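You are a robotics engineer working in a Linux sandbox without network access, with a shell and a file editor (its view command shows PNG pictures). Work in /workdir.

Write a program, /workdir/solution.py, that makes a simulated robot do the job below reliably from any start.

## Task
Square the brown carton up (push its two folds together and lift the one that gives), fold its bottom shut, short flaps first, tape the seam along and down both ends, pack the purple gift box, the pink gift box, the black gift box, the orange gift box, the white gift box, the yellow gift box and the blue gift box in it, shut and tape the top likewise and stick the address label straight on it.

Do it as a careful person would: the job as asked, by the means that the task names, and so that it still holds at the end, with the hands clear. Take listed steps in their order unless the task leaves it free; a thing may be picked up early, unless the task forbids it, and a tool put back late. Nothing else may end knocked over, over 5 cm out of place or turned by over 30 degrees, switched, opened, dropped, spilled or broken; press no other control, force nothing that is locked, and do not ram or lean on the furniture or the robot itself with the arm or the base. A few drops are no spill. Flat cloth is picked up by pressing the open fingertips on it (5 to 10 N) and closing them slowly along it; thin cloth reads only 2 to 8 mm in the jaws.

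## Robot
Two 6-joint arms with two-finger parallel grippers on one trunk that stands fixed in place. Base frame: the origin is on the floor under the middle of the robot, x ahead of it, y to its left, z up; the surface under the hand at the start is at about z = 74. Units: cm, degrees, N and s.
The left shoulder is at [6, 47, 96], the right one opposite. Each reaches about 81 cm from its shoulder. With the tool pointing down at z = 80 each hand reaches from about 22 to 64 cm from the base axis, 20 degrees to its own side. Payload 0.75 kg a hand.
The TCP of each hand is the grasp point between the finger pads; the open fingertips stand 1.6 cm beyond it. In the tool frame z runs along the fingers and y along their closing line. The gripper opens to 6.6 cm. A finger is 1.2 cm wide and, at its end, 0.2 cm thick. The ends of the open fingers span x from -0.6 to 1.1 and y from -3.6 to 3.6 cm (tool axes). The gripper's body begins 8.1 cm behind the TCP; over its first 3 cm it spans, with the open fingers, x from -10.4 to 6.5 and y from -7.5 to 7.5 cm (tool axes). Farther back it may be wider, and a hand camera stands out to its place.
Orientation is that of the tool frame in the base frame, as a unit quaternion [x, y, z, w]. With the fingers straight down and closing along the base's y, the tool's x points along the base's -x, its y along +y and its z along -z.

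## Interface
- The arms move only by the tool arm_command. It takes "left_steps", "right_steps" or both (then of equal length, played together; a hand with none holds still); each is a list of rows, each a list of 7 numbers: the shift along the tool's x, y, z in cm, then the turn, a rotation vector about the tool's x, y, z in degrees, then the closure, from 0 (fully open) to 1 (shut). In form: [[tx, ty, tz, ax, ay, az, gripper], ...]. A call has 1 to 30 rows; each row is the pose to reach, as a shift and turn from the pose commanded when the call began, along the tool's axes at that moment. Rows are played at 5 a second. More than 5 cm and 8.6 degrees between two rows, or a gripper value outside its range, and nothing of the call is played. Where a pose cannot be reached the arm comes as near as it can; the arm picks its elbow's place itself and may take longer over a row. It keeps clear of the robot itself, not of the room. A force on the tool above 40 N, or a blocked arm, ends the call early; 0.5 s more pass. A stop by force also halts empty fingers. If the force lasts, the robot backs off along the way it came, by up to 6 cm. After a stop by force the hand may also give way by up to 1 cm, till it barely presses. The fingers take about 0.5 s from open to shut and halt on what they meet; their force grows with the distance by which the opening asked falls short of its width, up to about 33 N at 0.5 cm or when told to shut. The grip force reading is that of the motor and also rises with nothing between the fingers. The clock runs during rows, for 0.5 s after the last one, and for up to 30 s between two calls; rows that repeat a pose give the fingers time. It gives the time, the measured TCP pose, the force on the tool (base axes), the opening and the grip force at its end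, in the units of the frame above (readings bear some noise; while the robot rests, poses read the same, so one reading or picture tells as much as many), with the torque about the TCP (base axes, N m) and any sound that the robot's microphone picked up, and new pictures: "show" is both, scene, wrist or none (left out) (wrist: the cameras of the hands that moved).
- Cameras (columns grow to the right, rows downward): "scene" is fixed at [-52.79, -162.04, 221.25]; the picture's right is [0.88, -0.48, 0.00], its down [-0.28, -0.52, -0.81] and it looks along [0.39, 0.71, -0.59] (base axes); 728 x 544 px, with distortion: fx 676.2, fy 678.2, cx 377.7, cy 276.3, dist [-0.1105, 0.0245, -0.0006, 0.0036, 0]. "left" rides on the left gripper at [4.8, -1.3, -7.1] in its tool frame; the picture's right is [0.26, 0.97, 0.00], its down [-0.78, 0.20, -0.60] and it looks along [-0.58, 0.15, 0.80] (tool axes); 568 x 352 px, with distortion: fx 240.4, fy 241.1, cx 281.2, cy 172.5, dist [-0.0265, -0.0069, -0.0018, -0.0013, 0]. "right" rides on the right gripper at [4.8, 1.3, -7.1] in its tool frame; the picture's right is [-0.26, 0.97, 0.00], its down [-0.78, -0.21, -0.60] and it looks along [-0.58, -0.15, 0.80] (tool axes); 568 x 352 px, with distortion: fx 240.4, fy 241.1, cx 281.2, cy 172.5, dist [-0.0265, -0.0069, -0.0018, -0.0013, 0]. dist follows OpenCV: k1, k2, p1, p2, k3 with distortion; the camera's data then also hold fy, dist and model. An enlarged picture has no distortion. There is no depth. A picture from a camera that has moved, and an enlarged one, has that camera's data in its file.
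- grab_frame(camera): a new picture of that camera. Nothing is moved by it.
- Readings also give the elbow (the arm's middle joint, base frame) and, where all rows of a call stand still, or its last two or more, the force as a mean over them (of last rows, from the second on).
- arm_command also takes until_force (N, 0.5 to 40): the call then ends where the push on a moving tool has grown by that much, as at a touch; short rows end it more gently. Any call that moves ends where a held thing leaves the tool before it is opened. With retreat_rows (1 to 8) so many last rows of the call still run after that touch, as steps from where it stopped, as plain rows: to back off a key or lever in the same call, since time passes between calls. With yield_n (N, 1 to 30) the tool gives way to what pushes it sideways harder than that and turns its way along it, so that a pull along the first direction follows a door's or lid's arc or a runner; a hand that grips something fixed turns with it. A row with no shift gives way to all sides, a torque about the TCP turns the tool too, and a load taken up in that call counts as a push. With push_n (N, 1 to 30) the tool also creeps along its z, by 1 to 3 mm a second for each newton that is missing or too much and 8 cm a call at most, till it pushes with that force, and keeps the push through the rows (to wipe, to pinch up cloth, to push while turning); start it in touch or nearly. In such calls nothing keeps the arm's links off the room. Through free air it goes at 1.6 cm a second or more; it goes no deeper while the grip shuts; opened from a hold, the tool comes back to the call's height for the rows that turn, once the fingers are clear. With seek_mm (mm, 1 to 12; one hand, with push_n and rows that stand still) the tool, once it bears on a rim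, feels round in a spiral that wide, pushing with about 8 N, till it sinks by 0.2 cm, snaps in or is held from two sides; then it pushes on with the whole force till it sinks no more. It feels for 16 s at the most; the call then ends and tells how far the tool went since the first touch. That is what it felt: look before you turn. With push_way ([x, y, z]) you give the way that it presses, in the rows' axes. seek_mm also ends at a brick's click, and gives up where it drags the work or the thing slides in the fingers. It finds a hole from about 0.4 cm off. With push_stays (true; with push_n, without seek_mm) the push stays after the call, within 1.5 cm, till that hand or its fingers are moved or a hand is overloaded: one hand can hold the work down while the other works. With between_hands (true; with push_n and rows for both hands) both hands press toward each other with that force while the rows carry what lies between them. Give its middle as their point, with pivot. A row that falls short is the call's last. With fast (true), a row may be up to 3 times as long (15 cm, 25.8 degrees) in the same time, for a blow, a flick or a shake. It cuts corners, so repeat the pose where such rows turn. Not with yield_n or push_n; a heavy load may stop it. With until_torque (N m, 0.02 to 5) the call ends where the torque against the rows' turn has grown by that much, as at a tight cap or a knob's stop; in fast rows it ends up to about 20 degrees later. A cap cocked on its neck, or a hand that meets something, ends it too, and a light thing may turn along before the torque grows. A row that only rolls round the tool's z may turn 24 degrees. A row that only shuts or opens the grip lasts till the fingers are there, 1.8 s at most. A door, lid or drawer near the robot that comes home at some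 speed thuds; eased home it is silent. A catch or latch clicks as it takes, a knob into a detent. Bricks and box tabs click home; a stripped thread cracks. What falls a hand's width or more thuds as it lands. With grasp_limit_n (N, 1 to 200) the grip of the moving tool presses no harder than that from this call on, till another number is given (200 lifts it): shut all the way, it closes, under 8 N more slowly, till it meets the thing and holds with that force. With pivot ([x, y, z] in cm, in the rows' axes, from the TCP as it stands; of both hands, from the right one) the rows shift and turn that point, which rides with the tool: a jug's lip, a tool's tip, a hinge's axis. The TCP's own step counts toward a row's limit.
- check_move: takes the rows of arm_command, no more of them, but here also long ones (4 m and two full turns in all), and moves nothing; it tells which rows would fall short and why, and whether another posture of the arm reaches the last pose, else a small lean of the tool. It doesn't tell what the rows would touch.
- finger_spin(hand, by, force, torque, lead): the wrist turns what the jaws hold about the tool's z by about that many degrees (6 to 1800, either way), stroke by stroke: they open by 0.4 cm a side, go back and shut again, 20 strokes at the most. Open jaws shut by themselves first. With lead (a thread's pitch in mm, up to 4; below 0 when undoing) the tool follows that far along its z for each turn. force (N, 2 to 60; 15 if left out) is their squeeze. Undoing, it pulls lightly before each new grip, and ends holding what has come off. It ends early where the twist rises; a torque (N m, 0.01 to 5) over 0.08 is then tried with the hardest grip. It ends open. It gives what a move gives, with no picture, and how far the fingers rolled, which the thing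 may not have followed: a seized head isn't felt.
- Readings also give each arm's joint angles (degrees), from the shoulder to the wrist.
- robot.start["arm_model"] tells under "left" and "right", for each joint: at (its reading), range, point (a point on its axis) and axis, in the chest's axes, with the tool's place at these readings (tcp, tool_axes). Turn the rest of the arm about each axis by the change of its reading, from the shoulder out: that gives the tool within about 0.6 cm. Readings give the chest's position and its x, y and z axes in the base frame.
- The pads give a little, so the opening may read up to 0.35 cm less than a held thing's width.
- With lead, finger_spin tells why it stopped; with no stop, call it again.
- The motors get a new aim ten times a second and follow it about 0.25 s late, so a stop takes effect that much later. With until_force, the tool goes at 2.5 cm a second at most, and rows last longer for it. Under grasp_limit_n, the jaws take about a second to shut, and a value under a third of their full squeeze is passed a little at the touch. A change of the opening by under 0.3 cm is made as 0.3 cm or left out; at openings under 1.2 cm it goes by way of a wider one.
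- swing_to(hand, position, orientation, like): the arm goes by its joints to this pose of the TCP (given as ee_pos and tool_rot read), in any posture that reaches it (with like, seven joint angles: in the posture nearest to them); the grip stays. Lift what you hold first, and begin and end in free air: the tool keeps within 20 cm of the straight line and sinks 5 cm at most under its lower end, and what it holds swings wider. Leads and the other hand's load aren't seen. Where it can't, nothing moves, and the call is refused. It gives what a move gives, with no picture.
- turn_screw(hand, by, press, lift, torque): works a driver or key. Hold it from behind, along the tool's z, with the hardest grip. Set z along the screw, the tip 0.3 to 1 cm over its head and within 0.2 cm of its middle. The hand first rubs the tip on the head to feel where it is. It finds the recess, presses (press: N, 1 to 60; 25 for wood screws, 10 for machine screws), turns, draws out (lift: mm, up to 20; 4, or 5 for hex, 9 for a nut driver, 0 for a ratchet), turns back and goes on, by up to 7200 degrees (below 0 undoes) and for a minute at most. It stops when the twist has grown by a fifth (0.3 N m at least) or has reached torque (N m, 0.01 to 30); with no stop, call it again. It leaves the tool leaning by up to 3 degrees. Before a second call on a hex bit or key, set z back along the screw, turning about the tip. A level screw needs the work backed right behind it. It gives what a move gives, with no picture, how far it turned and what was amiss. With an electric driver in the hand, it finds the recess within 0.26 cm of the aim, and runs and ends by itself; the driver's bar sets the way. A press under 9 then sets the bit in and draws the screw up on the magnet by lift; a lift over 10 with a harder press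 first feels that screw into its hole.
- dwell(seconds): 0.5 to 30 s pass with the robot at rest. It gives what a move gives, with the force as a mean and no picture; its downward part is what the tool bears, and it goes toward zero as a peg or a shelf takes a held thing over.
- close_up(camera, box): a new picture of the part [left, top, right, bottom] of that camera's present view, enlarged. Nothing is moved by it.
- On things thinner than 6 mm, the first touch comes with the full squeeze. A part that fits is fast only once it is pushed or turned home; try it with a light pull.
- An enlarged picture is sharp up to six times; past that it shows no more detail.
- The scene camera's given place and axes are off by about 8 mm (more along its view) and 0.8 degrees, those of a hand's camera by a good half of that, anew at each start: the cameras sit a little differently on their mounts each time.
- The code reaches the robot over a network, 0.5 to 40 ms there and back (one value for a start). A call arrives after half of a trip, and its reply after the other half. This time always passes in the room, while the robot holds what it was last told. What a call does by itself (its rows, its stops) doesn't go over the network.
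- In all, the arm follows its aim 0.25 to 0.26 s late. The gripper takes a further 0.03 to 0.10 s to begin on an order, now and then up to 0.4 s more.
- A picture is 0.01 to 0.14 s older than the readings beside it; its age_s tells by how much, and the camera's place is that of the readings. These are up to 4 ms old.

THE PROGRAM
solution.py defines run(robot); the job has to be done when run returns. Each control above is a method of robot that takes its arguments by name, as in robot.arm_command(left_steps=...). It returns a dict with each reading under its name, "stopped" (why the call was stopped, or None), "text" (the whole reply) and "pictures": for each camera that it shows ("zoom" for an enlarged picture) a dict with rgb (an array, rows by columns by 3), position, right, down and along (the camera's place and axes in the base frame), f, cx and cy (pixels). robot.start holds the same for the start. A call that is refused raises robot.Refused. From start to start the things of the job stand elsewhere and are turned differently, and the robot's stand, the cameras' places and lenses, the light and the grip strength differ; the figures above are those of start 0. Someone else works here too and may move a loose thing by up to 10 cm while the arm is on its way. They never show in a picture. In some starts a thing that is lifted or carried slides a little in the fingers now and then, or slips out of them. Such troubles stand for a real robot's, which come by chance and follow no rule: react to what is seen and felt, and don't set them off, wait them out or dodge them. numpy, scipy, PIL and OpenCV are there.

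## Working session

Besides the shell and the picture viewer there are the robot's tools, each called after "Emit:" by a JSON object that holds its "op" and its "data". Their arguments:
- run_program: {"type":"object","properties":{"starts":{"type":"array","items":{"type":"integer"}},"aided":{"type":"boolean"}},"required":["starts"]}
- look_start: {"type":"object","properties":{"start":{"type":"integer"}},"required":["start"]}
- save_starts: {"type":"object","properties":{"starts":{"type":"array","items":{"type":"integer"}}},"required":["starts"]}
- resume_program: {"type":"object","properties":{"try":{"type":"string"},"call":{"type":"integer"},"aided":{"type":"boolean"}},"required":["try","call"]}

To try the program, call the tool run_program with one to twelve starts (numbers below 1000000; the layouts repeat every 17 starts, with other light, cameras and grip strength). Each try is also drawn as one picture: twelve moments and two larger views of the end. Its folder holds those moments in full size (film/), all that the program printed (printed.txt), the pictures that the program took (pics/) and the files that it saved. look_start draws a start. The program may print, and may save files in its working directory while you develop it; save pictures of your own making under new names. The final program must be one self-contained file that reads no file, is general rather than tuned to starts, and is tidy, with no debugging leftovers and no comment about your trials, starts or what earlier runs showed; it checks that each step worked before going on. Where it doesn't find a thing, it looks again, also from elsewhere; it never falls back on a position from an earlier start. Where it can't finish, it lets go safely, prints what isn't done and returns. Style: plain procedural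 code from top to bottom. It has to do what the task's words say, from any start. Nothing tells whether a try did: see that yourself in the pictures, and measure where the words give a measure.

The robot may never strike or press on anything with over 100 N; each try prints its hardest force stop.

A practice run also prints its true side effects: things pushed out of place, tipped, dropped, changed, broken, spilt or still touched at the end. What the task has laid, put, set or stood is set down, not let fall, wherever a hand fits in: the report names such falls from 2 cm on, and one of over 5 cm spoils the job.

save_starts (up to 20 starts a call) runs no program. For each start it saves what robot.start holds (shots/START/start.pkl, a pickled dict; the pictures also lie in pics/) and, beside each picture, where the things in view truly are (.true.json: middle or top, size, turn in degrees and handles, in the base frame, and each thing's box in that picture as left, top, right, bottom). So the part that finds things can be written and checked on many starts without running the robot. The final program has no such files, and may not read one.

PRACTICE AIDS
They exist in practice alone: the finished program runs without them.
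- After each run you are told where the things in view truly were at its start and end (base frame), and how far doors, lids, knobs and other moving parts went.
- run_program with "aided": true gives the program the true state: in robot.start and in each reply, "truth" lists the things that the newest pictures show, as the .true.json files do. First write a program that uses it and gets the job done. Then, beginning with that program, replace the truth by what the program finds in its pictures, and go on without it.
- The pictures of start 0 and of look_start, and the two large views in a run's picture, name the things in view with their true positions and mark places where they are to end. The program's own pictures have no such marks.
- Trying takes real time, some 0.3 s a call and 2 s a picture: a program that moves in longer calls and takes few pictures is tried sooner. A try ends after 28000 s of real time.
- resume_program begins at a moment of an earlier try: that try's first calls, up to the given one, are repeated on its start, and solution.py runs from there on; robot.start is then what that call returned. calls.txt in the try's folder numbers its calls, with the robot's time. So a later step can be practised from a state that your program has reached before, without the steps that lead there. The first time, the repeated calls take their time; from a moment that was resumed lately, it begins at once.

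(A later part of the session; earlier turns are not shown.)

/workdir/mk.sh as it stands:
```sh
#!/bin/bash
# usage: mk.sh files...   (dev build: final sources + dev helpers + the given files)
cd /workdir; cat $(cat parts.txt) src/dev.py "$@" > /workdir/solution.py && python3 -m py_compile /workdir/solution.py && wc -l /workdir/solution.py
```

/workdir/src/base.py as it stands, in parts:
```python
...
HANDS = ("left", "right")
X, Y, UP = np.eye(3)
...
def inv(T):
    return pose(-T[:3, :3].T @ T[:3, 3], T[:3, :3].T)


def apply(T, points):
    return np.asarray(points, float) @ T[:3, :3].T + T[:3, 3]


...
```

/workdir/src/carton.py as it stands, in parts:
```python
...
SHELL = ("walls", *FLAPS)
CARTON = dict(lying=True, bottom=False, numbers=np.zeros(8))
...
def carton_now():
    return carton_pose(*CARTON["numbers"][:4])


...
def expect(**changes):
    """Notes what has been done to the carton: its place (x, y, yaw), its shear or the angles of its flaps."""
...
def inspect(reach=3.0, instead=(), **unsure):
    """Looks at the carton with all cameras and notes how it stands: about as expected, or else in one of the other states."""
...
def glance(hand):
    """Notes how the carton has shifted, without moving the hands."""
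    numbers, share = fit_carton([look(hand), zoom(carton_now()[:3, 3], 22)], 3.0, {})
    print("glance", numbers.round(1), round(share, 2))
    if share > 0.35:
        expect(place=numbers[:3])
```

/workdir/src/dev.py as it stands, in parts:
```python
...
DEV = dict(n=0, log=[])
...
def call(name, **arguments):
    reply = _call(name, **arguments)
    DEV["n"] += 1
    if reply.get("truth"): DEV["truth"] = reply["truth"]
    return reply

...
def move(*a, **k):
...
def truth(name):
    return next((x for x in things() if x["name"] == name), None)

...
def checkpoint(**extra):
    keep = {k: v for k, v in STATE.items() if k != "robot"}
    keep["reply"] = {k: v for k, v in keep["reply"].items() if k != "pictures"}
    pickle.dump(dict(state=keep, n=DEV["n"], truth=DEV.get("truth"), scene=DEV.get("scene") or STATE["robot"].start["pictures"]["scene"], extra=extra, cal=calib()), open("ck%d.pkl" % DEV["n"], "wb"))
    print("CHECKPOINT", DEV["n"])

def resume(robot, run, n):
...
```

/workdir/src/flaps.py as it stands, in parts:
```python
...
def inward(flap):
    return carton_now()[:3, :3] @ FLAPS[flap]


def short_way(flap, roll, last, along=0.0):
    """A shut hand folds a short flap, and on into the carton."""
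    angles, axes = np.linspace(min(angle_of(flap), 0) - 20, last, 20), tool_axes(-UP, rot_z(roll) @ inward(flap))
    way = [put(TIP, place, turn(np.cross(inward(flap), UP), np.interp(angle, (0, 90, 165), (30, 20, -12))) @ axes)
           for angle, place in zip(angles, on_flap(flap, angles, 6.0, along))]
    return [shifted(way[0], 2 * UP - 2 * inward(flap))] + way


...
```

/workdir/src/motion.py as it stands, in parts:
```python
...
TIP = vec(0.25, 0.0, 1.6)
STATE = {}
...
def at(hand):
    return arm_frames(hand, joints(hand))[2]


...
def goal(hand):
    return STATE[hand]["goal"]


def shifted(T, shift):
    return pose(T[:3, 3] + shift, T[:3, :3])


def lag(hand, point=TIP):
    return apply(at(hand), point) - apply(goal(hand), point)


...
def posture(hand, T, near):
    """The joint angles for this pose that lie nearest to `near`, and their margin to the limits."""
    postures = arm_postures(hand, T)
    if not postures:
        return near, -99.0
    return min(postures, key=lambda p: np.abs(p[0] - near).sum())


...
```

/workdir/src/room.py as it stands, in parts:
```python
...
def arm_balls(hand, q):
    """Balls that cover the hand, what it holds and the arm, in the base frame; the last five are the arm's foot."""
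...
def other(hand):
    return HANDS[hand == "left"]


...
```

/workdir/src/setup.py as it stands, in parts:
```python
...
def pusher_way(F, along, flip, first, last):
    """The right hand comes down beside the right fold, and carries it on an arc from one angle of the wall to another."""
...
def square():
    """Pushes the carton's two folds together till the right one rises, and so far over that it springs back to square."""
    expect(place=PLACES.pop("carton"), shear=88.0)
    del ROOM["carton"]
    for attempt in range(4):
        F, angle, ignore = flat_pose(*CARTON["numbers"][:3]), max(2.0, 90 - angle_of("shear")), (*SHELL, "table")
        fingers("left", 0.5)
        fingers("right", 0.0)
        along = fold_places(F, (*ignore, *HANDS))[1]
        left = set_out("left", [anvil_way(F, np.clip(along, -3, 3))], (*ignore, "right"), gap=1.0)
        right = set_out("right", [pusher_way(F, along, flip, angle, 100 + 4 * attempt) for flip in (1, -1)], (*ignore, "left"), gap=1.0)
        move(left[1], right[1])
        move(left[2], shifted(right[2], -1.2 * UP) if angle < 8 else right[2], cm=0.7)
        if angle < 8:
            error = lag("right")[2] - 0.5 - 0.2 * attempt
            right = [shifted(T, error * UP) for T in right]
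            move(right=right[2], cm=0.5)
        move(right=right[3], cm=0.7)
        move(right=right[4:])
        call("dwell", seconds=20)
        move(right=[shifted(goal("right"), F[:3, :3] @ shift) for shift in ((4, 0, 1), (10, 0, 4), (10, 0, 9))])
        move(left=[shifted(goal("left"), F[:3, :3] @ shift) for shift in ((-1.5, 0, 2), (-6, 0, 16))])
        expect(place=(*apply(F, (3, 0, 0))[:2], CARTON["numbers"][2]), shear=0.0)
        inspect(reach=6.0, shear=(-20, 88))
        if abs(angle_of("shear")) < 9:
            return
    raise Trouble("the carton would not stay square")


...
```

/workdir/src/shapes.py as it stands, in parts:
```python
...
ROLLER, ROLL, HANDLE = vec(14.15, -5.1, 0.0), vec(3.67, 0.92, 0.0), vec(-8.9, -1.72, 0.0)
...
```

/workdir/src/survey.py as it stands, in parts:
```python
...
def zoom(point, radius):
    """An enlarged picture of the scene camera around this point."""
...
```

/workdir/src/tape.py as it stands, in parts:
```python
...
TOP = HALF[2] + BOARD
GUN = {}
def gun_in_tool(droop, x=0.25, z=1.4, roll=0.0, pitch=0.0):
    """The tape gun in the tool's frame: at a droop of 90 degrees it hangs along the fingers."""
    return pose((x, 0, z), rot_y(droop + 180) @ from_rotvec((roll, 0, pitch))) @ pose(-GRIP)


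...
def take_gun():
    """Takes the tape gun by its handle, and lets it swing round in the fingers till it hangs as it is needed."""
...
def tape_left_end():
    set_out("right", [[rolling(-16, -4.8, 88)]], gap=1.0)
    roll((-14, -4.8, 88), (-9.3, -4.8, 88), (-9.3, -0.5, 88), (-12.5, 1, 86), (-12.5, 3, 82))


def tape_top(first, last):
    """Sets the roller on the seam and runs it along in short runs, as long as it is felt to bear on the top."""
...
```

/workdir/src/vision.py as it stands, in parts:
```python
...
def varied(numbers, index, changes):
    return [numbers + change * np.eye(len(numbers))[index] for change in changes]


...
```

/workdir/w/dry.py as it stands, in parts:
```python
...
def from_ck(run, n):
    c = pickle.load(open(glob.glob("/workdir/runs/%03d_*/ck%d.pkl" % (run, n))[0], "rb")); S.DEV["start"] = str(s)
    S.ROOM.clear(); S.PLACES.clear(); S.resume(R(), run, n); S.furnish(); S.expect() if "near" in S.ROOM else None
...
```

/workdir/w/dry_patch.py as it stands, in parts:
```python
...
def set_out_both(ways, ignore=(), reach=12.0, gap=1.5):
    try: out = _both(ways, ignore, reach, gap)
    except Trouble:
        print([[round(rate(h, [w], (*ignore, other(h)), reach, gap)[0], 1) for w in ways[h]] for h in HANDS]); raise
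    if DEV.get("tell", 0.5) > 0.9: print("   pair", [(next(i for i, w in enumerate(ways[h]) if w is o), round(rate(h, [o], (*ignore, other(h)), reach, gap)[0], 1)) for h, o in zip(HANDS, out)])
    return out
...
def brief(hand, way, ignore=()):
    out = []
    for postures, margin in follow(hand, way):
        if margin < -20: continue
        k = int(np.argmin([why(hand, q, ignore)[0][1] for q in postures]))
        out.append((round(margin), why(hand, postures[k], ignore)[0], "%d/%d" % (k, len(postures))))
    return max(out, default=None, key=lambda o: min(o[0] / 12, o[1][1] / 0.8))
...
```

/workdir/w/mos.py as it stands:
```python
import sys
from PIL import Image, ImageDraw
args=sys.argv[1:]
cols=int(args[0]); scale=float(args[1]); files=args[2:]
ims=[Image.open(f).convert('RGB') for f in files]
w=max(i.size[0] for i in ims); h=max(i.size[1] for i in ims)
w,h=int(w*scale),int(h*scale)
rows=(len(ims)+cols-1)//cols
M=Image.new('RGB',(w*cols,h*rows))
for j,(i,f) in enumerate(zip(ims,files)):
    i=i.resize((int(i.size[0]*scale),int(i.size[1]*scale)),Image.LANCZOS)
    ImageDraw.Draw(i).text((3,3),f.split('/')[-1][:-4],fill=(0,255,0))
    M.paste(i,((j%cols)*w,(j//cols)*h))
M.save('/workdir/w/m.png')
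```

Emit:
{"op": "resume_program", "data": {"try": "091_start3", "call": 65, "aided": true}}

```text
start 3: the program ran to its end; ended at 125 s after 15 calls; force stops 0; side effects: none; picture: runs/093_start3/film.png
truly, at the start (base frame, cm): brown carton middle [44.7, 7.5, 74.2], turned -90.0 degrees; purple gift box middle [29.1, 28.2, 75.9], turned 43.0 degrees; brown carton inside top [40.2, 7.5, 82.8], turned -90.0 degrees; pink gift box middle [43.8, 35.4, 75.9], turned 57.0 degrees; black gift box middle [47.3, 26.9, 75.9], turned 132.0 degrees; orange gift box middle [38.2, 45.4, 75.9], turned -161.0 degrees; white gift box middle [40.8, -47.3, 75.9], turned -148.0 degrees; yellow gift box middle [50.3, -52.8, 75.9], turned 74.0 degrees; blue gift box middle [66.9, -32.2, 75.9], turned 7.0 degrees; address label middle [56.2, 31.0, 81.5], turned -90.0 degrees; label feeder middle [58.8, 31.0, 77.7], turned -90.0 degrees; brown carton back bottom flap middle [35.3, -9.5, 75.2], turned to 0.0 degrees (shut 90.0, open 0.0); brown carton right bottom flap middle [35.7, -13.0, 74.5], turned to -0.0 degrees (shut 90.0, open 0.0); brown carton left wall middle [44.7, 11.0, 74.9], turned to 2.0 degrees (shut 90.0, open 0.0); brown carton left bottom flap middle [35.7, 11.0, 74.9], turned to 0.0 degrees (shut 90.0, open 0.0); brown carton back wall middle [44.7, -9.5, 75.2], turned to 178.0 degrees (shut 90.0, open 0.0)
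truly, at the end (base frame, cm): brown carton middle [44.3, 1.8, 74.2], turned -91.0 degrees; purple gift box middle [29.1, 28.2, 75.9], turned 43.0 degrees; black gift box middle [51.7, 46.3, 75.9], turned 89.0 degrees; orange gift box middle [38.2, 45.4, 75.9], turned -161.0 degrees; white gift box middle [40.8, -47.3, 75.9], turned -148.0 degrees; yellow gift box middle [50.3, -52.8, 75.9], turned 74.0 degrees; blue gift box middle [66.9, -32.2, 75.9], turned 7.0 degrees; address label middle [56.2, 31.0, 81.5], turned -90.0 degrees; brown carton left wall middle [44.6, 14.5, 82.8], turned to 93.7 degrees (shut 90.0, open 0.0); brown carton left bottom flap middle [35.6, 14.7, 82.8], turned to -0.0 degrees (shut 90.0, open 0.0); brown carton back wall middle [44.3, 2.9, 91.5], turned to 86.3 degrees (shut 90.0, open 0.0); brown carton back bottom flap middle [34.9, 3.1, 91.5], turned to 0.0 degrees (shut 90.0, open 0.0); label feeder middle [58.8, 31.0, 77.7], turned -90.0 degrees; brown carton back top flap middle [53.7, 2.7, 91.5], turned to 0.0 degrees (shut 90.0, open 0.0); brown carton right wall middle [44.0, -9.8, 82.9], turned to 93.7 degrees (shut 90.0, open 0.0); brown carton right bottom flap middle [35.0, -9.6, 82.8], turned to 0.0 degrees (shut 90.0, open 0.0)
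truly, parts that move: brown carton back bottom flap turns from 90 (shut) to 0 (open) degrees: 0 at the start, 0 to 0 on the way, 0 at the end; brown carton right bottom flap turns from 90 (shut) to 0 (open) degrees: -0 at the start, -0 to -0 on the way, 0 at the end; brown carton left wall turns from 90 (shut) to 0 (open) degrees: 2 at the start, 2 to 135 on the way, 93.7 at the end; brown carton left bottom flap turns from 90 (shut) to 0 (open) degrees: 0 at the start, 0 to 0 on the way, -0 at the end; brown carton back wall turns from 90 (shut) to 0 (open) degrees: 178 at the start, 45 to 178 on the way, 86.3 at the end; brown carton right wall turns from 90 (shut) to 0 (open) degrees: 2 at the start, 2 to 135 on the way, 93.7 at the end; brown carton front bottom flap turns from 90 (shut) to 0 (open) degrees: 0 at the start, 0 to 0 on the way, 0 at the end; brown carton back top flap turns from 90 (shut) to 0 (open) degrees: 0 at the start, 0 to 0 on the way, 0 at the end
```

Emit:
{"op": "resume_program", "data": {"try": "091_start5", "call": 47, "aided": true}}

```text
start 5: the program ran to its end; ended at 105 s after 22 calls; force stops 0; side effects: none; picture: runs/094_start5/film.png
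truly, at the start (base frame, cm): purple gift box middle [26.6, 20.2, 75.9], turned -87.0 degrees; brown carton inside top [35.2, 2.5, 82.8], turned -90.0 degrees; pink gift box middle [24.4, 28.7, 75.9], turned 148.0 degrees; black gift box middle [58.2, 0.0, 75.9], turned -158.0 degrees; orange gift box middle [38.0, 39.8, 75.9], turned -177.0 degrees; white gift box middle [43.0, -51.0, 75.9], turned -14.0 degrees; yellow gift box middle [32.4, -56.6, 75.9], turned 162.0 degrees; blue gift box middle [55.4, -55.3, 75.9], turned 118.0 degrees; address label middle [51.2, 26.0, 81.5], turned -90.0 degrees; brown carton left bottom flap middle [30.7, 6.0, 74.9], turned to 0.0 degrees (shut 90.0, open 0.0); brown carton left wall middle [39.7, 6.0, 74.9], turned to 2.0 degrees (shut 90.0, open 0.0); brown carton front bottom flap middle [30.3, 2.5, 74.2], turned to 0.0 degrees (shut 90.0, open 0.0); brown carton left top flap middle [48.7, 6.0, 74.9], turned to 0.0 degrees (shut 90.0, open 0.0); brown carton front top flap middle [49.1, 2.5, 74.2], turned to 0.0 degrees (shut 90.0, open 0.0); brown carton back bottom flap middle [30.3, -14.5, 75.2], turned to 0.0 degrees (shut 90.0, open 0.0); brown carton back wall middle [39.7, -14.5, 75.2], turned to 178.0 degrees (shut 90.0, open 0.0)
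truly, at the end (base frame, cm): brown carton middle [38.5, -12.2, 74.2], turned -95.0 degrees; purple gift box middle [26.6, 20.2, 75.9], turned -87.0 degrees; pink gift box middle [24.4, 28.7, 75.9], turned 148.0 degrees; black gift box middle [58.2, 0.0, 75.9], turned -158.0 degrees; orange gift box middle [38.0, 39.8, 75.9], turned -177.0 degrees; white gift box middle [43.0, -51.0, 75.9], turned -14.0 degrees; yellow gift box middle [32.4, -56.6, 75.9], turned 162.0 degrees; blue gift box middle [55.4, -55.3, 75.9], turned 118.0 degrees; address label middle [51.2, 26.0, 81.5], turned -90.0 degrees; brown carton back wall middle [38.7, -9.6, 91.4], turned to 81.4 degrees (shut 90.0, open 0.0); brown carton back bottom flap middle [29.4, -8.8, 91.4], turned to 0.0 degrees (shut 90.0, open 0.0); brown carton back top flap middle [48.1, -10.4, 91.3], turned to 0.0 degrees (shut 90.0, open 0.0); brown carton left wall middle [39.7, 1.2, 82.7], turned to 98.6 degrees (shut 90.0, open 0.0); label feeder middle [53.8, 26.0, 77.7], turned -90.0 degrees; brown carton left bottom flap middle [30.8, 2.0, 82.8], turned to 1.1 degrees (shut 90.0, open 0.0); brown carton right wall middle [37.5, -23.0, 82.8], turned to 98.6 degrees (shut 90.0, open 0.0)
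truly, parts that move: brown carton left bottom flap turns from 90 (shut) to 0 (open) degrees: 0 at the start, -0.2 to 2.3 on the way, 1.1 at the end; brown carton left wall turns from 90 (shut) to 0 (open) degrees: 2 at the start, 2 to 135 on the way, 98.6 at the end; brown carton front bottom flap turns from 90 (shut) to 0 (open) degrees: 0 at the start, 0 to 0 on the way, 0 at the end; brown carton left top flap turns from 90 (shut) to 0 (open) degrees: 0 at the start, 0 to 0 on the way, 0 at the end; brown carton front top flap turns from 90 (shut) to 0 (open) degrees: 0 at the start, 0 to 0 on the way, 0 at the end; brown carton back bottom flap turns from 90 (shut) to 0 (open) degrees: 0 at the start, 0 to 0 on the way, 0 at the end; brown carton back wall turns from 90 (shut) to 0 (open) degrees: 178 at the start, 45 to 178 on the way, 81.4 at the end; brown carton right bottom flap turns from 90 (shut) to 0 (open) degrees: -0 at the start, -0 to -0 on the way, 0 at the end
```

```bash
cd /workdir; for r in 093_start3 094_start5; do grep -v '^ *$' runs/$r/printed.txt | cut -c1-200; done; python3 w/mos.py 3 0.5 runs/093_start3/z*.png $(ls runs/094_start5/z*.png | tail -5 | head -3)
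```

```text
-2 [ 44.66   7.14 -90.53]
76 L [-13.8  -1.3   0.3] R [ 4.7 -1.3 18.2] [ 0.7  0.7 -0.1] [11. -6.  1.] ('l', 134.4) (array([6.9, 0.4]), -89.0)
78 L [-13.8  -1.2   0.3] R [ 4.6 -1.2 18. ] [ 0.6  0.8 -0.3] [ 9. -3.  1.] ('l', 135.0) (array([6.9, 0.5]), -89.0)
80 L [-13.8  -1.3   0.3] R [13.8 -1.9 26.7] [-0.2  0.1 -0.6] [-1.  0. -3.] ('l', 93.7) (array([ 5.3, -0.3]), -91.0)
-4 [ 40.37   2.4  -90.21]
57 L [-14.3  -1.9   0.1] R [ 8.3 -3.1 19.2] [0.8 0.9 0.8] [17. -4. 12.] ('l', 90.1) (array([-1.5,  0.6]), -92.0)
59 L [-14.3  -2.    0.1] R [ 4.2 -3.9 18.3] [ 0.2  0.1 -0.1] [ 6. -4.  1.] ('l', 116.9) (array([ 4.2, -1.3]), -98.0)
61 L [-14.3  -2.    0.1] R [ 3.4 -3.8 17.2] [-0.1  0.2  0.6] [-1.  2.  7.] ('l', 125.4) (array([ 5.9, -1.6]), -98.0)
63 L [-14.3  -2.    0.1] R [ 3.  -3.8 15.9] [-0.1  0.2  1. ] [ 5. -1. 14.] ('b', 45.0) (array([ 7.6, -1.8]), -98.0)
65 L [-14.3  -1.9   0.1] R [ 2.5 -3.6 16. ] [0.  0.4 2.8] [ 20. -11.  24.] ('b', 45.0) (array([ 7.3, -1.6]), -98.0)
67 L [-14.3  -1.9   0. ] R [ 2.4 -3.4 15.9] [-0.1  0.6  2.7] [18. -7. 25.] ('b', 45.0) (array([ 7.3, -1.6]), -98.0)
69 L [-14.2  -2.    0.1] R [12.6 -4.  21.9] [ 0.  -0.  -0.3] [ 0. -0. -5.] ('b', 81.2) (array([14.2, -1.7]), -95.0)
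```

View /workdir/w/m.png

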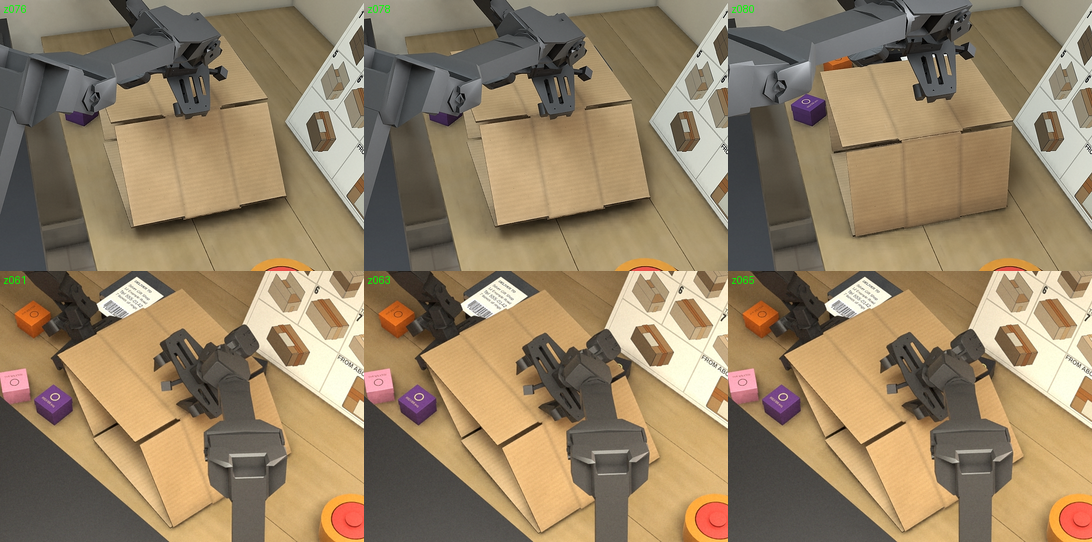

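```bash
cd /workdir; sed -n '/^def project/,$p' src/vision.py | grep -v '^$' | head -230
```

```text
def project(view, points):
    local = apply(inv(view["eye"]), np.atleast_2d(points))
    x, y = np.clip(local[:, :2] / np.maximum(local[:, 2:], 0.1), -1.7, 1.7).T
    k1, k2, p1, p2, k3 = view["dist"]
    r2 = x * x + y * y
    gain = 1 + r2 * (k1 + r2 * (k2 + r2 * k3))
    bent = np.column_stack([x * gain + 2 * p1 * x * y + p2 * (r2 + 2 * x * x), y * gain + p1 * (r2 + 2 * y * y) + 2 * p2 * x * y])
    return bent * view["focal"] + view["centre"]
def rays(view, pixels):
    matrix = np.array([[view["focal"][0], 0, view["centre"][0]], [0, view["focal"][1], view["centre"][1]], [0, 0, 1]])
    flat = cv2.undistortPoints(np.asarray(pixels, float).reshape(-1, 1, 2), matrix, view["dist"])[:, 0]
    lines = np.column_stack([flat, np.ones(len(flat))]) @ view["eye"][:3, :3].T
    return lines / np.linalg.norm(lines, axis=1)[:, None]
def sight(view, points):
    """The pixels of these points, and which of them lie in the picture and clear of the arms."""
    pixels, offsets = project(view, points), np.atleast_2d(points) - view["eye"][:3, 3]
    size = vec(*view["rgb"].shape[1::-1])
    inside = (pixels > 3).all(1) & (pixels < size - 4).all(1) & (offsets @ view["eye"][:3, 2] > 1)
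    pixels = pixels * inside[:, None]
    return pixels, inside & (np.linalg.norm(offsets, axis=1) < view["arms"][pixels[:, 1].astype(int) // 4, pixels[:, 0].astype(int) // 4])
def sample(image, pixels):
    grid = pixels.reshape(-1, pixels.shape[-2], 2).astype(np.float32)
    values = cv2.remap(image, grid[..., 0], grid[..., 1], cv2.INTER_LINEAR, borderMode=cv2.BORDER_REPLICATE)
    return values.reshape(pixels.shape[:-1] + image.shape[2:])
def faces_of(solid):
    """Outward normals and offsets: the sides, then the lower and the upper face."""
    low, high = solid
    cap = np.cross(low[1] - low[0], low[2] - low[1])
    normals = np.vstack([np.cross(np.roll(low, -1, 0) - low, high - low), -cap, cap])
    normals /= np.linalg.norm(normals, axis=1)[:, None]
    return normals, (normals * np.vstack([low, low[0], high[0]])).sum(1)
def hidden(points, eye, solids, skin=0.06):
    """Which points lie behind these solids."""
    out = np.zeros(len(points), bool)
    for solid in solids:
        normals, offsets = faces_of(solid)
        start, rate = normals @ eye - offsets + skin, (points - eye) @ normals.T
        cross = -start / np.where(np.abs(rate) < 1e-9, 1e-9, rate)
        enter = np.where(rate < 0, cross, 0).max(1)
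        out |= np.maximum(enter, 0) < np.where(rate >= 0, cross, 1).min(1).clip(max=1)
    return out
def edge_marks(solids, view, spacing, others=()):
    """Marks along the edges that show: the two corners (counted through all solids) that each lies between, and how far along."""
    eye, marks, first = view["eye"][:3, 3], [], 0
    for solid in solids:
        normals, offsets = faces_of(solid)
        seen, k = normals @ eye > offsets, solid.shape[1]
        for i in range(k):
            j = (i + 1) % k
            for a, b, shows in ((i, j, seen[i] or seen[k]), (k + i, k + j, seen[i] or seen[k + 1]),
                                (j, k + j, seen[i] != seen[j] if k > 8 else seen[i] or seen[j])):
                if shows:
                    marks.append((first + a, first + b))
        first += 2 * k
    corners, pairs = corners_of(solids), np.array(marks)
    lengths = np.linalg.norm(project(view, corners[pairs[:, 0]]) - project(view, corners[pairs[:, 1]]), axis=1)
    counts = np.clip(np.round(lengths / spacing), lengths > spacing / 4, 40).astype(int)
    pairs, shares = np.repeat(pairs, counts, 0), np.concatenate([(np.arange(n) + 0.5) / max(n, 1) for n in counts])
    points = marked(corners, (pairs, shares))
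    keep = ~hidden(points, eye, list(solids) + list(others))
    return pairs[keep], shares[keep]
def corners_of(solids):
    return np.concatenate([solid.reshape(-1, 3) for solid in solids])
def marked(corners, marks, further=0.0):
    pairs, shares = marks
    return corners[pairs[:, 0]] + (shares[:, None] + further) * (corners[pairs[:, 1]] - corners[pairs[:, 0]])
def edge_profiles(view, corners, marks, reach):
    """For each mark its pixel, the edge's normal there, and the colour contrast at steps along that normal."""
    pixels = project(view, marked(corners, marks))
    along = project(view, marked(corners, marks, 0.01)) - pixels
    along /= np.maximum(np.linalg.norm(along, axis=1), 1e-9)[:, None]
    normals, steps = along[:, ::-1] * (1, -1), np.arange(-reach - 1, reach + 1.01, 0.5)
    lines = pixels[:, None] + normals[:, None] * steps[None, :, None]
    tones = sum(sample(view["tone"], lines + along[:, None] * k) for k in (-1.5, 0, 1.5)) / 3
    return pixels, normals, steps[1:-1], np.linalg.norm(tones[:, 2:] - tones[:, :-2], axis=2)
def match_edges(view, corners, marks, reach):
    """For each mark the nearest strong edge in the picture: a pixel on it, its normal and how much it counts."""
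    pixels, normals, steps, contrast = edge_profiles(view, corners, marks, reach)
    peaks = (contrast[:, 1:-1] >= contrast[:, 2:]) & (contrast[:, 1:-1] >= contrast[:, :-2])
    merit = peaks * np.sqrt(contrast[:, 1:-1]) * np.exp(-0.7 * (steps[1:-1] / reach) ** 2)
    best, rows = merit.argmax(1) + 1, np.arange(len(pixels))
    before, peak, after = (contrast[rows, best + k] for k in (-1, 0, 1))
    shift = steps[best] + np.clip(0.25 * (before - after) / np.minimum(before - 2 * peak + after, -1e-6), -0.5, 0.5)
    return pixels + normals * shift[:, None], normals, np.clip((peak - 0.12) / 0.4, 0, 1) * (merit.max(1) > 0)
def improve(misses, x, start, spread, trust, widths):
    """One robust step of least squares from x, with `start` and `spread` as what is known beforehand.
    Returns the new numbers, their standard errors and the misses that are left."""
    miss = misses(x)
    slopes = np.column_stack([(misses(x + 0.01 * step) - miss) / 0.01 for step in np.diag(spread)])
    change = np.zeros(len(x))
    for width in widths:
        weights = trust / (1 + ((miss + slopes @ change) / width) ** 2) ** 2 / 4
        stiffness = slopes.T @ (slopes * weights[:, None]) + np.eye(len(x))
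        change = -np.linalg.solve(stiffness, slopes.T @ (weights * miss) + (x - start) / spread)
    return x + change * spread, np.sqrt(np.diag(np.linalg.inv(stiffness))) * spread, miss + slopes @ change
def fit_edges(views, model, start, spread, reaches=(8, 5, 3, 2), spacing=7, others=(), ties=list):
    """Moves the numbers of a model till its edges lie on those in the views. `model` gives the solids, and may move the
    views' cameras; `ties` gives further misses. Returns the numbers, their standard errors and the share of the marks that found an edge."""
    x, spread = np.array(start, float), np.asarray(spread, float)
    eyes = [view["eye"] for view in views]
    for reach in reaches:
        solids, found = model(x), []
        corners = corners_of(solids)
        for view, eye in zip(views, eyes):
            placed = dict(view, eye=eye)
            marks = edge_marks(solids, placed, spacing, others)
            seen = sight(placed, marked(corners, marks))[1]
            if seen.any():
                marks = marks[0][seen], marks[1][seen]
                found.append((view, marks, *match_edges(placed, corners, marks, reach)))
        if not found:
            return x, spread, 0.0
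        def misses(numbers):
            moved = corners_of(model(numbers))
            return np.concatenate([((project(view, marked(moved, marks)) - pixels) * normals).sum(1)
                                   for view, marks, pixels, normals, _ in found] + [ties()])
        trust = np.concatenate([item[4] for item in found] + [np.ones(len(ties()))])
        widths = np.geomspace(max(reach, 3 * np.median(np.abs(misses(x)))), max(0.7, reach / 5), 7)
        x, errors, left = improve(misses, x, start, spread, trust, widths)
        model(x)
        eyes = [view["eye"] for view in views]
    return x, errors, np.mean((np.abs(left) < 1.2) & (trust > 0.3))
def edge_maps(tone, slack):
    """How strong an edge there is within `slack` pixels, from 0 to 255, for each of eight directions across it."""
    dx, dy = (cv2.Sobel(cv2.GaussianBlur(tone, (0, 0), 0.6), -1, *order) / 8 for order in ((1, 0), (0, 1)))
    xx, xy, yy = (np.einsum("ijk,ijk->ij", a, b) for a, b in ((dx, dx), (dx, dy), (dy, dy)))
    across = [np.sqrt(np.abs(xx * c * c + 2 * xy * c * s + yy * s * s))
              for c, s, _ in (heading(22.5 * k).tolist() for k in range(8))]
    clear = (np.maximum(across[k] - 1.5 * across[k - 4] - 0.03, 0) for k in range(8))
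    kernel = cv2.getStructuringElement(cv2.MORPH_ELLIPSE, (2 * slack + 1,) * 2)
    return np.array([cv2.GaussianBlur(cv2.dilate((255 * c / (c + 0.15)).astype(np.uint8), kernel), (0, 0), 0.5 * slack + 0.3) for c in clear])
def sectors_of(along):
    return np.round(np.arctan2(along[:, 0], -along[:, 1]) / np.pi * 8).astype(int) % 8
def scale_at(view, point):
    """Pixels to a centimetre at this point."""
    return view["focal"][0] / max(5.0, (point - view["eye"][:3, 3]) @ view["eye"][:3, 2])
def edge_scores(view, maps, solids, moves, spacing, others):
    """For each of these shifts of the solids, the summed strength of the picture's edges at theirs; and the number of marks."""
    corners = corners_of(solids)
    marks = edge_marks(solids, view, spacing, others)
    points = marked(corners, marks)
    sectors = sectors_of(project(view, marked(corners, marks, 0.01)) - project(view, points))
    pixels, seen = sight(view, (points + moves[:, None]).reshape(-1, 3))
    columns, rows = np.round(pixels).astype(int).T
    strengths = maps[np.tile(sectors, len(moves)), rows, columns] / 255
    return ((strengths - 0.2) * seen).reshape(len(moves), -1).sum(1), len(points)
def disc(reach, step):
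    line = np.arange(-np.floor(reach / step), np.floor(reach / step) + 1) * step
    return np.array([(x, y, 0) for x in line for y in line if np.hypot(x, y) <= reach])
def search(views, model, guesses, reach, step=0.4, others=()):
    """Tries each guess at the model's numbers, shifted over the table within reach. Gives the best numbers and their score."""
    moves, shapes, sums, counts = disc(reach, step), [model(*guess) for guess in guesses], 0.0, 1.0
    for view in views:
        pixels = step * scale_at(view, shapes[0][0][1, 0])
        maps = edge_maps(view["tone"], int(round(pixels / 2)))
        scores = [edge_scores(view, maps, solids, moves, max(5.0, 2 * pixels), others) for solids in shapes]
        sums, counts = sums + np.array([score for score, _ in scores]), counts + np.array([[count] for _, count in scores])
    k, m = np.unravel_index(np.argmax(sums / counts), sums.shape)
    return vec(*(guesses[k][:2] + moves[m, :2]), *guesses[k][2:]), (sums / counts)[k, m]
def varied(numbers, index, changes):
    return [numbers + change * np.eye(len(numbers))[index] for change in changes]
def nudge(numbers):
    """The pose of a shift and a rotation vector."""
    return pose(numbers[:3], from_rotvec(numbers[3:6]))
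def flat_pose(x, y, yaw, z=TABLE):
    return pose((x, y, z), rot_z(yaw))
```

```bash
cd /workdir; sed -n '114,126p' runs/091_start1/calls.txt | cut -c1-160; cat > w/t50.py <<'E'
import sys; sys.argv=['x']
exec(open('/workdir/w/dry_patch.py').read()) if False else None
E
cat w/dry_patch.py | cut -c1-220 | head -60; sed -n 1,12p w/dry.py | cut -c1-200
```

```text
114 200.4 s close_up
115 202.7 s arm_command
116 204.4 s arm_command
117 207.3 s swing_to
118 209.5 s swing_to
119 210.5 s swing_to
120 217.1 s arm_command
121 218.2 s arm_command
122 218.9 s swing_to
123 219.6 s swing_to
124 226.1 s dwell
125 227.4 s arm_command
126 228.2 s swing_to
def fit_carton(views, reach, unsure): return CARTON["numbers"], 1.0
_both = set_out_both
def set_out_both(ways, ignore=(), reach=12.0, gap=1.5):
    try: out = _both(ways, ignore, reach, gap)
    except Trouble:
        print([[round(rate(h, [w], (*ignore, other(h)), reach, gap)[0], 1) for w in ways[h]] for h in HANDS]); raise
    if DEV.get("tell", 0.5) > 0.9: print("   pair", [(next(i for i, w in enumerate(ways[h]) if w is o), round(rate(h, [o], (*ignore, other(h)), reach, gap)[0], 1)) for h, o in zip(HANDS, out)])
    return out
_aside = move_aside
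def move_aside(name, busy): _aside(name, busy); print("(%s->%s)" % (name, PLACES[name][:2]), end=" ")
def lag(hand, point=None): return vec(0, 0, 0.4)
_route = route
def why(hand, q, ignore=()):
    names = [n for n, s in ROOM.items() if n not in ignore for _ in s] + ["arm"]
    g = gauge(hand, ignore)(q)
    return [(names[i], round(float(g[i]), 1)) for i in np.argsort(g)[:3]]
def route(hand, first, last):
    try: return _route(hand, first, last)
    except Trouble:
        print("\n  route", hand, first.round(), why(hand, first), last.round(), why(hand, last), "other", joints(other(hand)).round()); raise
def trace(hand, way, ignore=(), every=2):
    for q, m in arm_postures(hand, way[0]):
        print(" posture")
        for k, T in enumerate(way):
            q, m = posture(hand, T, q)
            if k % every == 0 or k == len(way) - 1: print("  ", k, q.round().astype(int), round(m), why(hand, q, ignore)[:2])
_sq = squaring_place
def squaring_place():
    p = _sq()
    if far_off(p): print("[slide %s->%s]" % (PLACES["carton"].round(), p.round()), end=" ")
    return p
def held_gun(droops): carry_gun(vec(DEV.get("droop", 145), 1, 1.2, 0, 0)); return True
_open = opening
def opening(h): return 2.2 if h == "right" and STATE[h]["grip"] == 1 and sys._getframe(1).f_code.co_name == "take_gun" else _open(h)
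import sys
def is_taped(): return True
def roller_lag(): return vec(0, 0, 1.7)
def glance(h): pass
_insp = inspect
def inspect(*a, **k):
    import io, contextlib
    with contextlib.redirect_stdout(io.StringIO()): return _insp(*a, **k)
def upright():
    PLACES.pop("carton"); ROOM.pop("carton"); CARTON.update(lying=False, bottom=True); expect(place=workplace())
    for h in HANDS: STATE[h]["q"] = q = vec(10, -25, 105, 0, 95, 0); STATE[h]["goal"] = STATE[h]["aim"] = arm_frames(h, q)[2]
def brief(hand, way, ignore=()):
    out = []
    for postures, margin in follow(hand, way):
        if margin < -20: continue
        k = int(np.argmin([why(hand, q, ignore)[0][1] for q in postures]))
        out.append((round(margin), why(hand, postures[k], ignore)[0], "%d/%d" % (k, len(postures))))
    return max(out, default=None, key=lambda o: min(o[0] / 12, o[1][1] / 0.8))
state = lambda *a: None

def held_label(style): peek("right", at("left")[:3, 3], 0, 25, distance=24); print("[label %s]" % (style,), end=" "); return label_grip(*style)
def label_lies(): return True
def everything(first=0):
    GUN["home"] = PLACES["gun"]
    for step in STEPS[first:]: globals()[step]()
"""Dry run of solution.py against an ideal robot: dry.py 'code' start..."""
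import sys, os, pickle, glob, time, copy, numpy as np
sys.path.insert(0, "/workdir"); os.makedirs("/tmp/dry", exist_ok=True); os.chdir("/tmp/dry")
import solution as S
class R:
    class Refused(Exception): pass
    def __getattr__(s, name):
        def f(**k):
            r = dict(S.STATE["reply"]); r["stopped"] = None; return r
        return f
S.joints = lambda h: S.STATE[h]["q"]
S.opening = lambda h: 5.0 if S.STATE[h]["grip"] == 1 and S.STATE.get("gift") else 6.6 * (1 - S.STATE[h]["grip"])
```

```bash
cd /workdir; sed -n 12,60p w/dry.py | cut -c1-220; tail -8 w/dry_patch.py | cut -c1-250 | grep -A6 from_ck; grep -n "def from_ck" -A6 w/dry*.py | cut -c1-250
```

```text
S.opening = lambda h: 5.0 if S.STATE[h]["grip"] == 1 and S.STATE.get("gift") else 6.6 * (1 - S.STATE[h]["grip"])
S.angles = S.snap = S.dzoom = S.look = S.zoom = S.show = S.checkpoint = S.truth = lambda *a, **k: None
S.find_again = lambda *a, **k: 0.0
S.held_gift = lambda h, K: K
_take, _set = S.take_gift, S.set_gift
def take(*a, **k): S.STATE["gift"] = True; return _take(*a, **k)
def set_(*a, **k):
    r = _set(*a, **k); S.STATE["gift"] = False; return r
S.take_gift, S.set_gift = take, set_
_choose = S.choose
def choose(hand, ways, *a, **k):
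    m, n, way, q = S.rate(hand, ways, *a, **k)
    if m < S.DEV.get("tell", 0.5): print("   [%s %s merit %.2f #%s q %s]" % (sys._getframe(2).f_code.co_name, hand, m, n, None if q is None else q.round().astype(int)))
    if m < -0.3: raise S.Trouble("the %s hand cannot get there" % hand)
    return way, q
S.choose = choose
if os.path.exists("/workdir/w/dry_patch.py"): exec(open("/workdir/w/dry_patch.py").read(), S.__dict__)
def layout(s):
    c = pickle.load(open("/workdir/w/lay/%d.pkl" % s, "rb"))
    S.STATE.clear(); S.STATE["robot"] = R(); st = pickle.load(open("/workdir/shots/%d/start.pkl" % s, "rb")); S.STATE["reply"] = st
    for h in S.HANDS:
        q = np.delete(st[h + "_joint angles"], 2); T = S.arm_frames(h, q)[2]
        S.STATE[h] = dict(offsets=np.zeros(6), grip=0.0, load=None, held=np.zeros((0, 4)), slack=np.zeros(6), q=q, goal=T, aim=T)
    S.CARTON.update(lying=True, bottom=False, numbers=np.zeros(8)); S.ROOM.clear(); S.PLACES.clear(); S.mount_cameras(); S.furnish(); S.STATE["edge"] = c["edge"]; S.DEV["n"] = 0
    S.STATE["scene"] = S.view_of.__globals__["_view_of"](st["pictures"]["scene"])
    for n, p in c["places"].items(): S.note(n, p)
def from_ck(run, n):
    c = pickle.load(open(glob.glob("/workdir/runs/%03d_*/ck%d.pkl" % (run, n))[0], "rb")); S.DEV["start"] = str(s)
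    S.ROOM.clear(); S.PLACES.clear(); S.resume(R(), run, n); S.furnish(); S.expect() if "near" in S.ROOM else None
S.from_ck = from_ck
starts = [int(a) for a in sys.argv[2:]] or sorted(int(f.split("/")[-1][:-4]) for f in glob.glob("/workdir/w/lay/*.pkl"))
for s in starts:
    layout(s); t = time.process_time(); print("start", s, end=" ")
    try: exec(sys.argv[1], S.__dict__); print("ok", S.DEV["n"], "calls %.0fs" % (time.process_time() - t))
    except S.Trouble as e:
        import traceback; print("TROUBLE", e, [f.name for f in traceback.extract_tb(e.__traceback__)][2:])
w/dry.py:38:def from_ck(run, n):
w/dry.py-39-    c = pickle.load(open(glob.glob("/workdir/runs/%03d_*/ck%d.pkl" % (run, n))[0], "rb")); S.DEV["start"] = str(s)
w/dry.py-40-    S.ROOM.clear(); S.PLACES.clear(); S.resume(R(), run, n); S.furnish(); S.expect() if "near" in S.ROOM else None
w/dry.py-41-S.from_ck = from_ck
w/dry.py-42-starts = [int(a) for a in sys.argv[2:]] or sorted(int(f.split("/")[-1][:-4]) for f in glob.glob("/workdir/w/lay/*.pkl"))
w/dry.py-43-for s in starts:
w/dry.py-44-    layout(s); t = time.process_time(); print("start", s, end=" ")
```

```bash
cd /workdir; cat > /tmp/c.py <<'E'
from_ck(91, {1:114,6:116,3:100,2:101,0:110}[int(sys.argv[-1])])
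for h in HANDS: STATE[h]["grip"]=1.0
ways = {hand: [short_way(hand + "hand", roll, 170) for roll in (58, -58, 122, -122)] for hand in HANDS}
DEV["tell"]=1
L,R=set_out_both(ways, ("walls", "lefthand", "righthand"), gap=0.8)
ql,qr=STATE["left"]["q"],STATE["right"]["q"]; out=[]
for A,B in zip(L,R):
    ql,qr=posture("left",A,ql)[0],posture("right",B,qr)[0]
    a,b=arm_balls("left",ql),arm_balls("right",qr)
    d=np.linalg.norm(a[:,None,:3]-b[:,:3],axis=2)-a[:,None,3]-b[:,3]
    out.append((round(d.min(),1),*map(int,np.unravel_index(d.argmin(),d.shape))))
print([(float(a),b,c) for a,b,c in out[-8::2]+out[-1:]], ql.round(), qr.round(), apply(inv(carton_now())@L[-1],TIP).round(1),apply(inv(carton_now())@R[-1],TIP).round(1))
E
./mk.sh >/dev/null; for s in 1 6 3 0; do OMP_NUM_THREADS=1 python3 w/dry.py 'exec(open("/tmp/c.py").read())' $s; done
```

```text
start 1    pair [(3, np.float64(0.9)), (1, np.float64(1.0))]
[(3.9, 29, 29), (1.9, 29, 29), (1.3, 29, 29), (1.9, 29, 29), (3.3, 29, 29)] [ 59.  36.  72.   1.  85. 153.] [ 49.  41.  62. -12.  80.  73.] [-10.6  -0.1  -1.1] [10.6  0.1 -1.1]
ok 117 calls 0s
start 6    pair [(2, np.float64(-0.2)), (2, np.float64(0.3))]
[(2.1, 30, 30), (0.6, 30, 30), (0.2, 30, 24), (-0.3, 30, 24), (0.6, 30, 24)] [60. 39. 66.  2. 86. 42.] [  48.   41.   62.  -12.   79. -111.] [-10.6  -0.3  -1.1] [10.6  0.3 -1.1]
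ok 119 calls 0s
start 3    pair [(1, np.float64(1.0)), (1, np.float64(1.0))]
[(6.0, 29, 29), (4.2, 29, 29), (3.8, 29, 29), (4.5, 29, 29), (5.1, 33, 33)] [  59.   36.   71.    2.   84. -139.] [ 49.  42.  60. -12.  80.  69.] [-10.6  -0.1  -1.1] [10.6  0.1 -1.1]
ok 103 calls 0s
start 0    pair [(1, np.float64(1.0)), (1, np.float64(1.0))]
[(6.1, 29, 29), (4.3, 29, 29), (3.9, 29, 29), (4.5, 29, 29), (5.1, 33, 33)] [  61.   36.   71.    2.   85. -138.] [ 49.  41.  63. -12.  79.  69.] [-10.6  -0.1  -1.1] [10.6  0.1 -1.1]
ok 113 calls 0s
```

```bash
cd /workdir; cat > /tmp/c.py <<'E'
from_ck(91, {1:114,6:116,3:100,2:101,0:110}[int(sys.argv[-1])])
for h in HANDS: STATE[h]["grip"]=1.0
for h in HANDS: print(h, [(r, brief(h, short_way(h + "hand", r, 170), ("walls", "lefthand", "righthand", other(h)))) for r in (58, -58, -45, -70)])
E
for s in 1 6 3; do OMP_NUM_THREADS=1 python3 w/dry.py 'exec(open("/tmp/c.py").read())' $s; done
```

```text
start 1 left [(58, (33, ('near', -0.3), '17/21')), (-58, (32, ('near', 0.4), '14/21')), (-45, (34, ('near', -1.4), '19/21')), (-70, (20, ('near', -0.0), '14/21'))]
right [(58, (26, ('far', 0.6), '17/21')), (-58, (26, ('near', 1.1), '13/21')), (-45, (26, ('far', -0.6), '18/21')), (-70, (27, ('near', 0.5), '13/21'))]
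ok 114 calls 0s
start 6 left [(58, (30, ('near', -0.9), '17/21')), (-58, (31, ('near', -0.4), '14/21')), (-45, (31, ('near', -2.3), '17/21')), (-70, (25, ('near', -0.9), '14/21'))]
right [(58, (18, ('far', -0.5), '17/21')), (-58, (18, ('far', -0.1), '17/21')), (-45, (18, ('far', -1.9), '17/21')), (-70, (18, ('far', -0.5), '14/21'))]
ok 116 calls 0s
start 3 left [(58, (33, ('near', 0.2), '17/21')), (-58, (34, ('near', 0.8), '14/21')), (-45, (34, ('near', -1.1), '18/21')), (-70, (24, ('near', 0.3), '14/21'))]
right [(58, (16, ('far', 0.3), '17/21')), (-58, (16, ('far', 0.9), '14/21')), (-45, (15, ('far', -1.0), '18/21')), (-70, (16, ('far', 0.5), '14/21'))]
ok 100 calls 0s
```

```bash
cd /workdir; python3 - <<'E'
import re
p='src/flaps.py'; s=open(p).read()
s=s.replace('''for roll in (58, -58, 122, -122)] for hand in HANDS}
        left, right = set_out_both(ways, ("walls", "lefthand", "righthand"), gap=0.8)''','''for roll in (-58, 58)] for hand in HANDS}
        left, right = set_out_both(ways, SHELL)''')
open(p,'w').write(s)
p='src/setup.py'; s=open(p).read()
s=s.replace('''        move(right=right[4:])
        call("dwell", seconds=20)
        move(right=[shifted(goal("right"), F[:3, :3] @ shift) for shift in ((4, 0, 1), (10, 0, 4), (10, 0, 9))])
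''','''        move(right=right[4:])
        for _ in range(5):
            if lag("right")[2] < 1.2:
                move(right=shifted(goal("right"), F[:3, :3] @ (-0.3, 0, -1.0)), cm=0.7)
        call("dwell", seconds=15)
        move(right=[shifted(right[-1], F[:3, :3] @ shift) for shift in ((0, 0, 0), (4, 0, 1.5), (10, 0, 5), (10, 0, 9))], cm=1.5)
''')
s=s.replace('''        expect(place=(*apply(F, (3, 0, 0))[:2], CARTON["numbers"][2]), shear=0.0)
        inspect(reach=6.0, shear=(-20, 88))''','''        expect(place=(*apply(F, (5, 0, 0))[:2], CARTON["numbers"][2]), shear=0.0)
        inspect(7.0, [dict(CARTON, numbers=numbers) for numbers in varied(CARTON["numbers"], 3, (20, 40, 88))], shear=(-20, 88))''')
s=s.replace("pusher_way(F, along, flip, angle, 100 + 4 * attempt)","pusher_way(F, along, flip, angle, 100)")
open(p,'w').write(s)
E
cat > w/e54.py <<'E'

_roll = roll
def roll(*places):
    _roll(*places); C = inv(carton_now()); K0 = gun_in_tool(*GUN["seat"]); zoom(carton_now()[:3, 3], 24); t = truth("brown carton inside"); g = truth("red tape gun")
    print(DEV["n"], "cmd", np.round(places[-1], 1), "read", (apply(C @ at("right") @ K0, ROLLER) - TOP * UP).round(1), "L", (C[:3, :3] @ lag("left")).round(1), t and (apply(C, t["top"])[:2].round(1), t["yaw"]), g and (g["yaw"], g["tilt"]))

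def trial(robot):
    s = int(os.getcwd().split("start")[-1]); resume(robot, 91, {2: 124, 3: 123}[s])
    take_gun(); tape_left_end(); glance("left"); tape_top(-11.3, -9)
    move(left=shifted(goal("left"), 5 * UP - 12 * inward("far")))
    tape_top(-9, 11.5); roll((12, 3, 78)); checkpoint()
E
./mk.sh w/e54.py
```

```text
2200 /workdir/solution.py
```

Emit:
{"op": "resume_program", "data": {"try": "091_start2", "call": 124, "aided": true}}

```text
start 2: the program ran to its end; ended at 265 s after 43 calls; force stops 1, the hardest at 40 N; side effects: order gun is still touched; picture: runs/095_start2/film.png
truly, at the start (base frame, cm): brown carton middle [35.0, 10.5, 74.2], turned -87.0 degrees; purple gift box middle [31.8, 29.1, 75.9], turned -179.0 degrees; brown carton inside top [30.6, 10.3, 82.8], turned -87.0 degrees; pink gift box middle [31.4, 37.3, 75.9], turned -99.0 degrees; black gift box middle [55.4, 19.6, 75.9], turned -118.0 degrees; orange gift box middle [27.0, 49.0, 75.9], turned -161.0 degrees; white gift box middle [31.1, -44.7, 75.9], turned 70.0 degrees; yellow gift box middle [57.7, -18.4, 75.9], turned -91.0 degrees; blue gift box middle [53.0, -41.2, 75.9], turned -175.0 degrees; address label middle [44.8, 34.6, 81.5], turned -102.0 degrees; label feeder middle [47.4, 34.0, 77.7], turned -102.0 degrees; brown carton back bottom flap middle [26.5, -6.9, 75.2], turned to 0.0 degrees (shut 90.0, open 0.0); brown carton back wall middle [35.8, -6.5, 75.2], turned to 178.0 degrees (shut 90.0, open 0.0); brown carton right bottom flap middle [27.0, -10.4, 74.5], turned to -0.0 degrees (shut 90.0, open 0.0); brown carton right wall middle [36.0, -10.0, 74.5], turned to 2.0 degrees (shut 90.0, open 0.0); brown carton front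 bottom flap middle [25.7, 10.1, 74.2], turned to 0.0 degrees (shut 90.0, open 0.0)
truly, at the end (base frame, cm): brown carton middle [28.3, -7.0, 87.6], turned -51.0 degrees; purple gift box middle [40.6, 50.1, 75.9], turned -175.0 degrees; brown carton inside top [35.1, -1.5, 92.1], turned -51.0 degrees; pink gift box middle [31.4, 37.3, 75.9], turned -99.0 degrees; orange gift box middle [27.0, 49.0, 75.9], turned -161.0 degrees; white gift box middle [31.1, -44.7, 75.9], turned 70.0 degrees; yellow gift box middle [57.7, -18.4, 75.9], turned -91.0 degrees; blue gift box middle [53.0, -41.2, 75.9], turned -175.0 degrees; address label middle [44.8, 34.6, 81.5], turned -102.0 degrees; brown carton back bottom flap middle [38.9, 0.7, 92.7], turned to 90.5 degrees (shut 90.0, open 0.0); brown carton back wall middle [42.2, 3.4, 87.6], turned to 92.3 degrees (shut 90.0, open 0.0); red tape gun middle [41.6, -8.5, 110.4], turned 120.0 degrees; brown carton right bottom flap middle [40.4, -7.9, 91.4], turned to 102.3 degrees (shut 90.0, open 0.0); brown carton right wall middle [42.9, -11.3, 87.6], turned to 87.7 degrees (shut 90.0, open 0.0); brown carton front bottom flap middle [31.7, -4.3, 92.7], turned to 90.6 degrees (shut 90.0, open 0.0); brown carton left bottom flap middle [30.1, 4.3, 91.4], turned to 102.6 degrees (shut 90.0, open 0.0)
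truly, parts that move: brown carton back bottom flap turns from 90 (shut) to 0 (open) degrees: 0 at the start, -5.2 to 90.6 on the way, 90.5 at the end; brown carton back wall turns from 90 (shut) to 0 (open) degrees: 178 at the start, 45 to 178 on the way, 92.3 at the end; brown carton right bottom flap turns from 90 (shut) to 0 (open) degrees: -0 at the start, -0 to 162.8 on the way, 102.3 at the end; brown carton right wall turns from 90 (shut) to 0 (open) degrees: 2 at the start, 2 to 135 on the way, 87.7 at the end; brown carton front bottom flap turns from 90 (shut) to 0 (open) degrees: 0 at the start, -1.5 to 90.6 on the way, 90.6 at the end; brown carton left bottom flap turns from 90 (shut) to 0 (open) degrees: 0 at the start, 0 to 162.2 on the way, 102.6 at the end; brown carton left wall turns from 90 (shut) to 0 (open) degrees: 2 at the start, 2 to 135 on the way, 87.7 at the end; brown carton left top flap turns from 90 (shut) to 0 (open) degrees: 0 at the start, 0 to 0 on the way, -0 at the end
```

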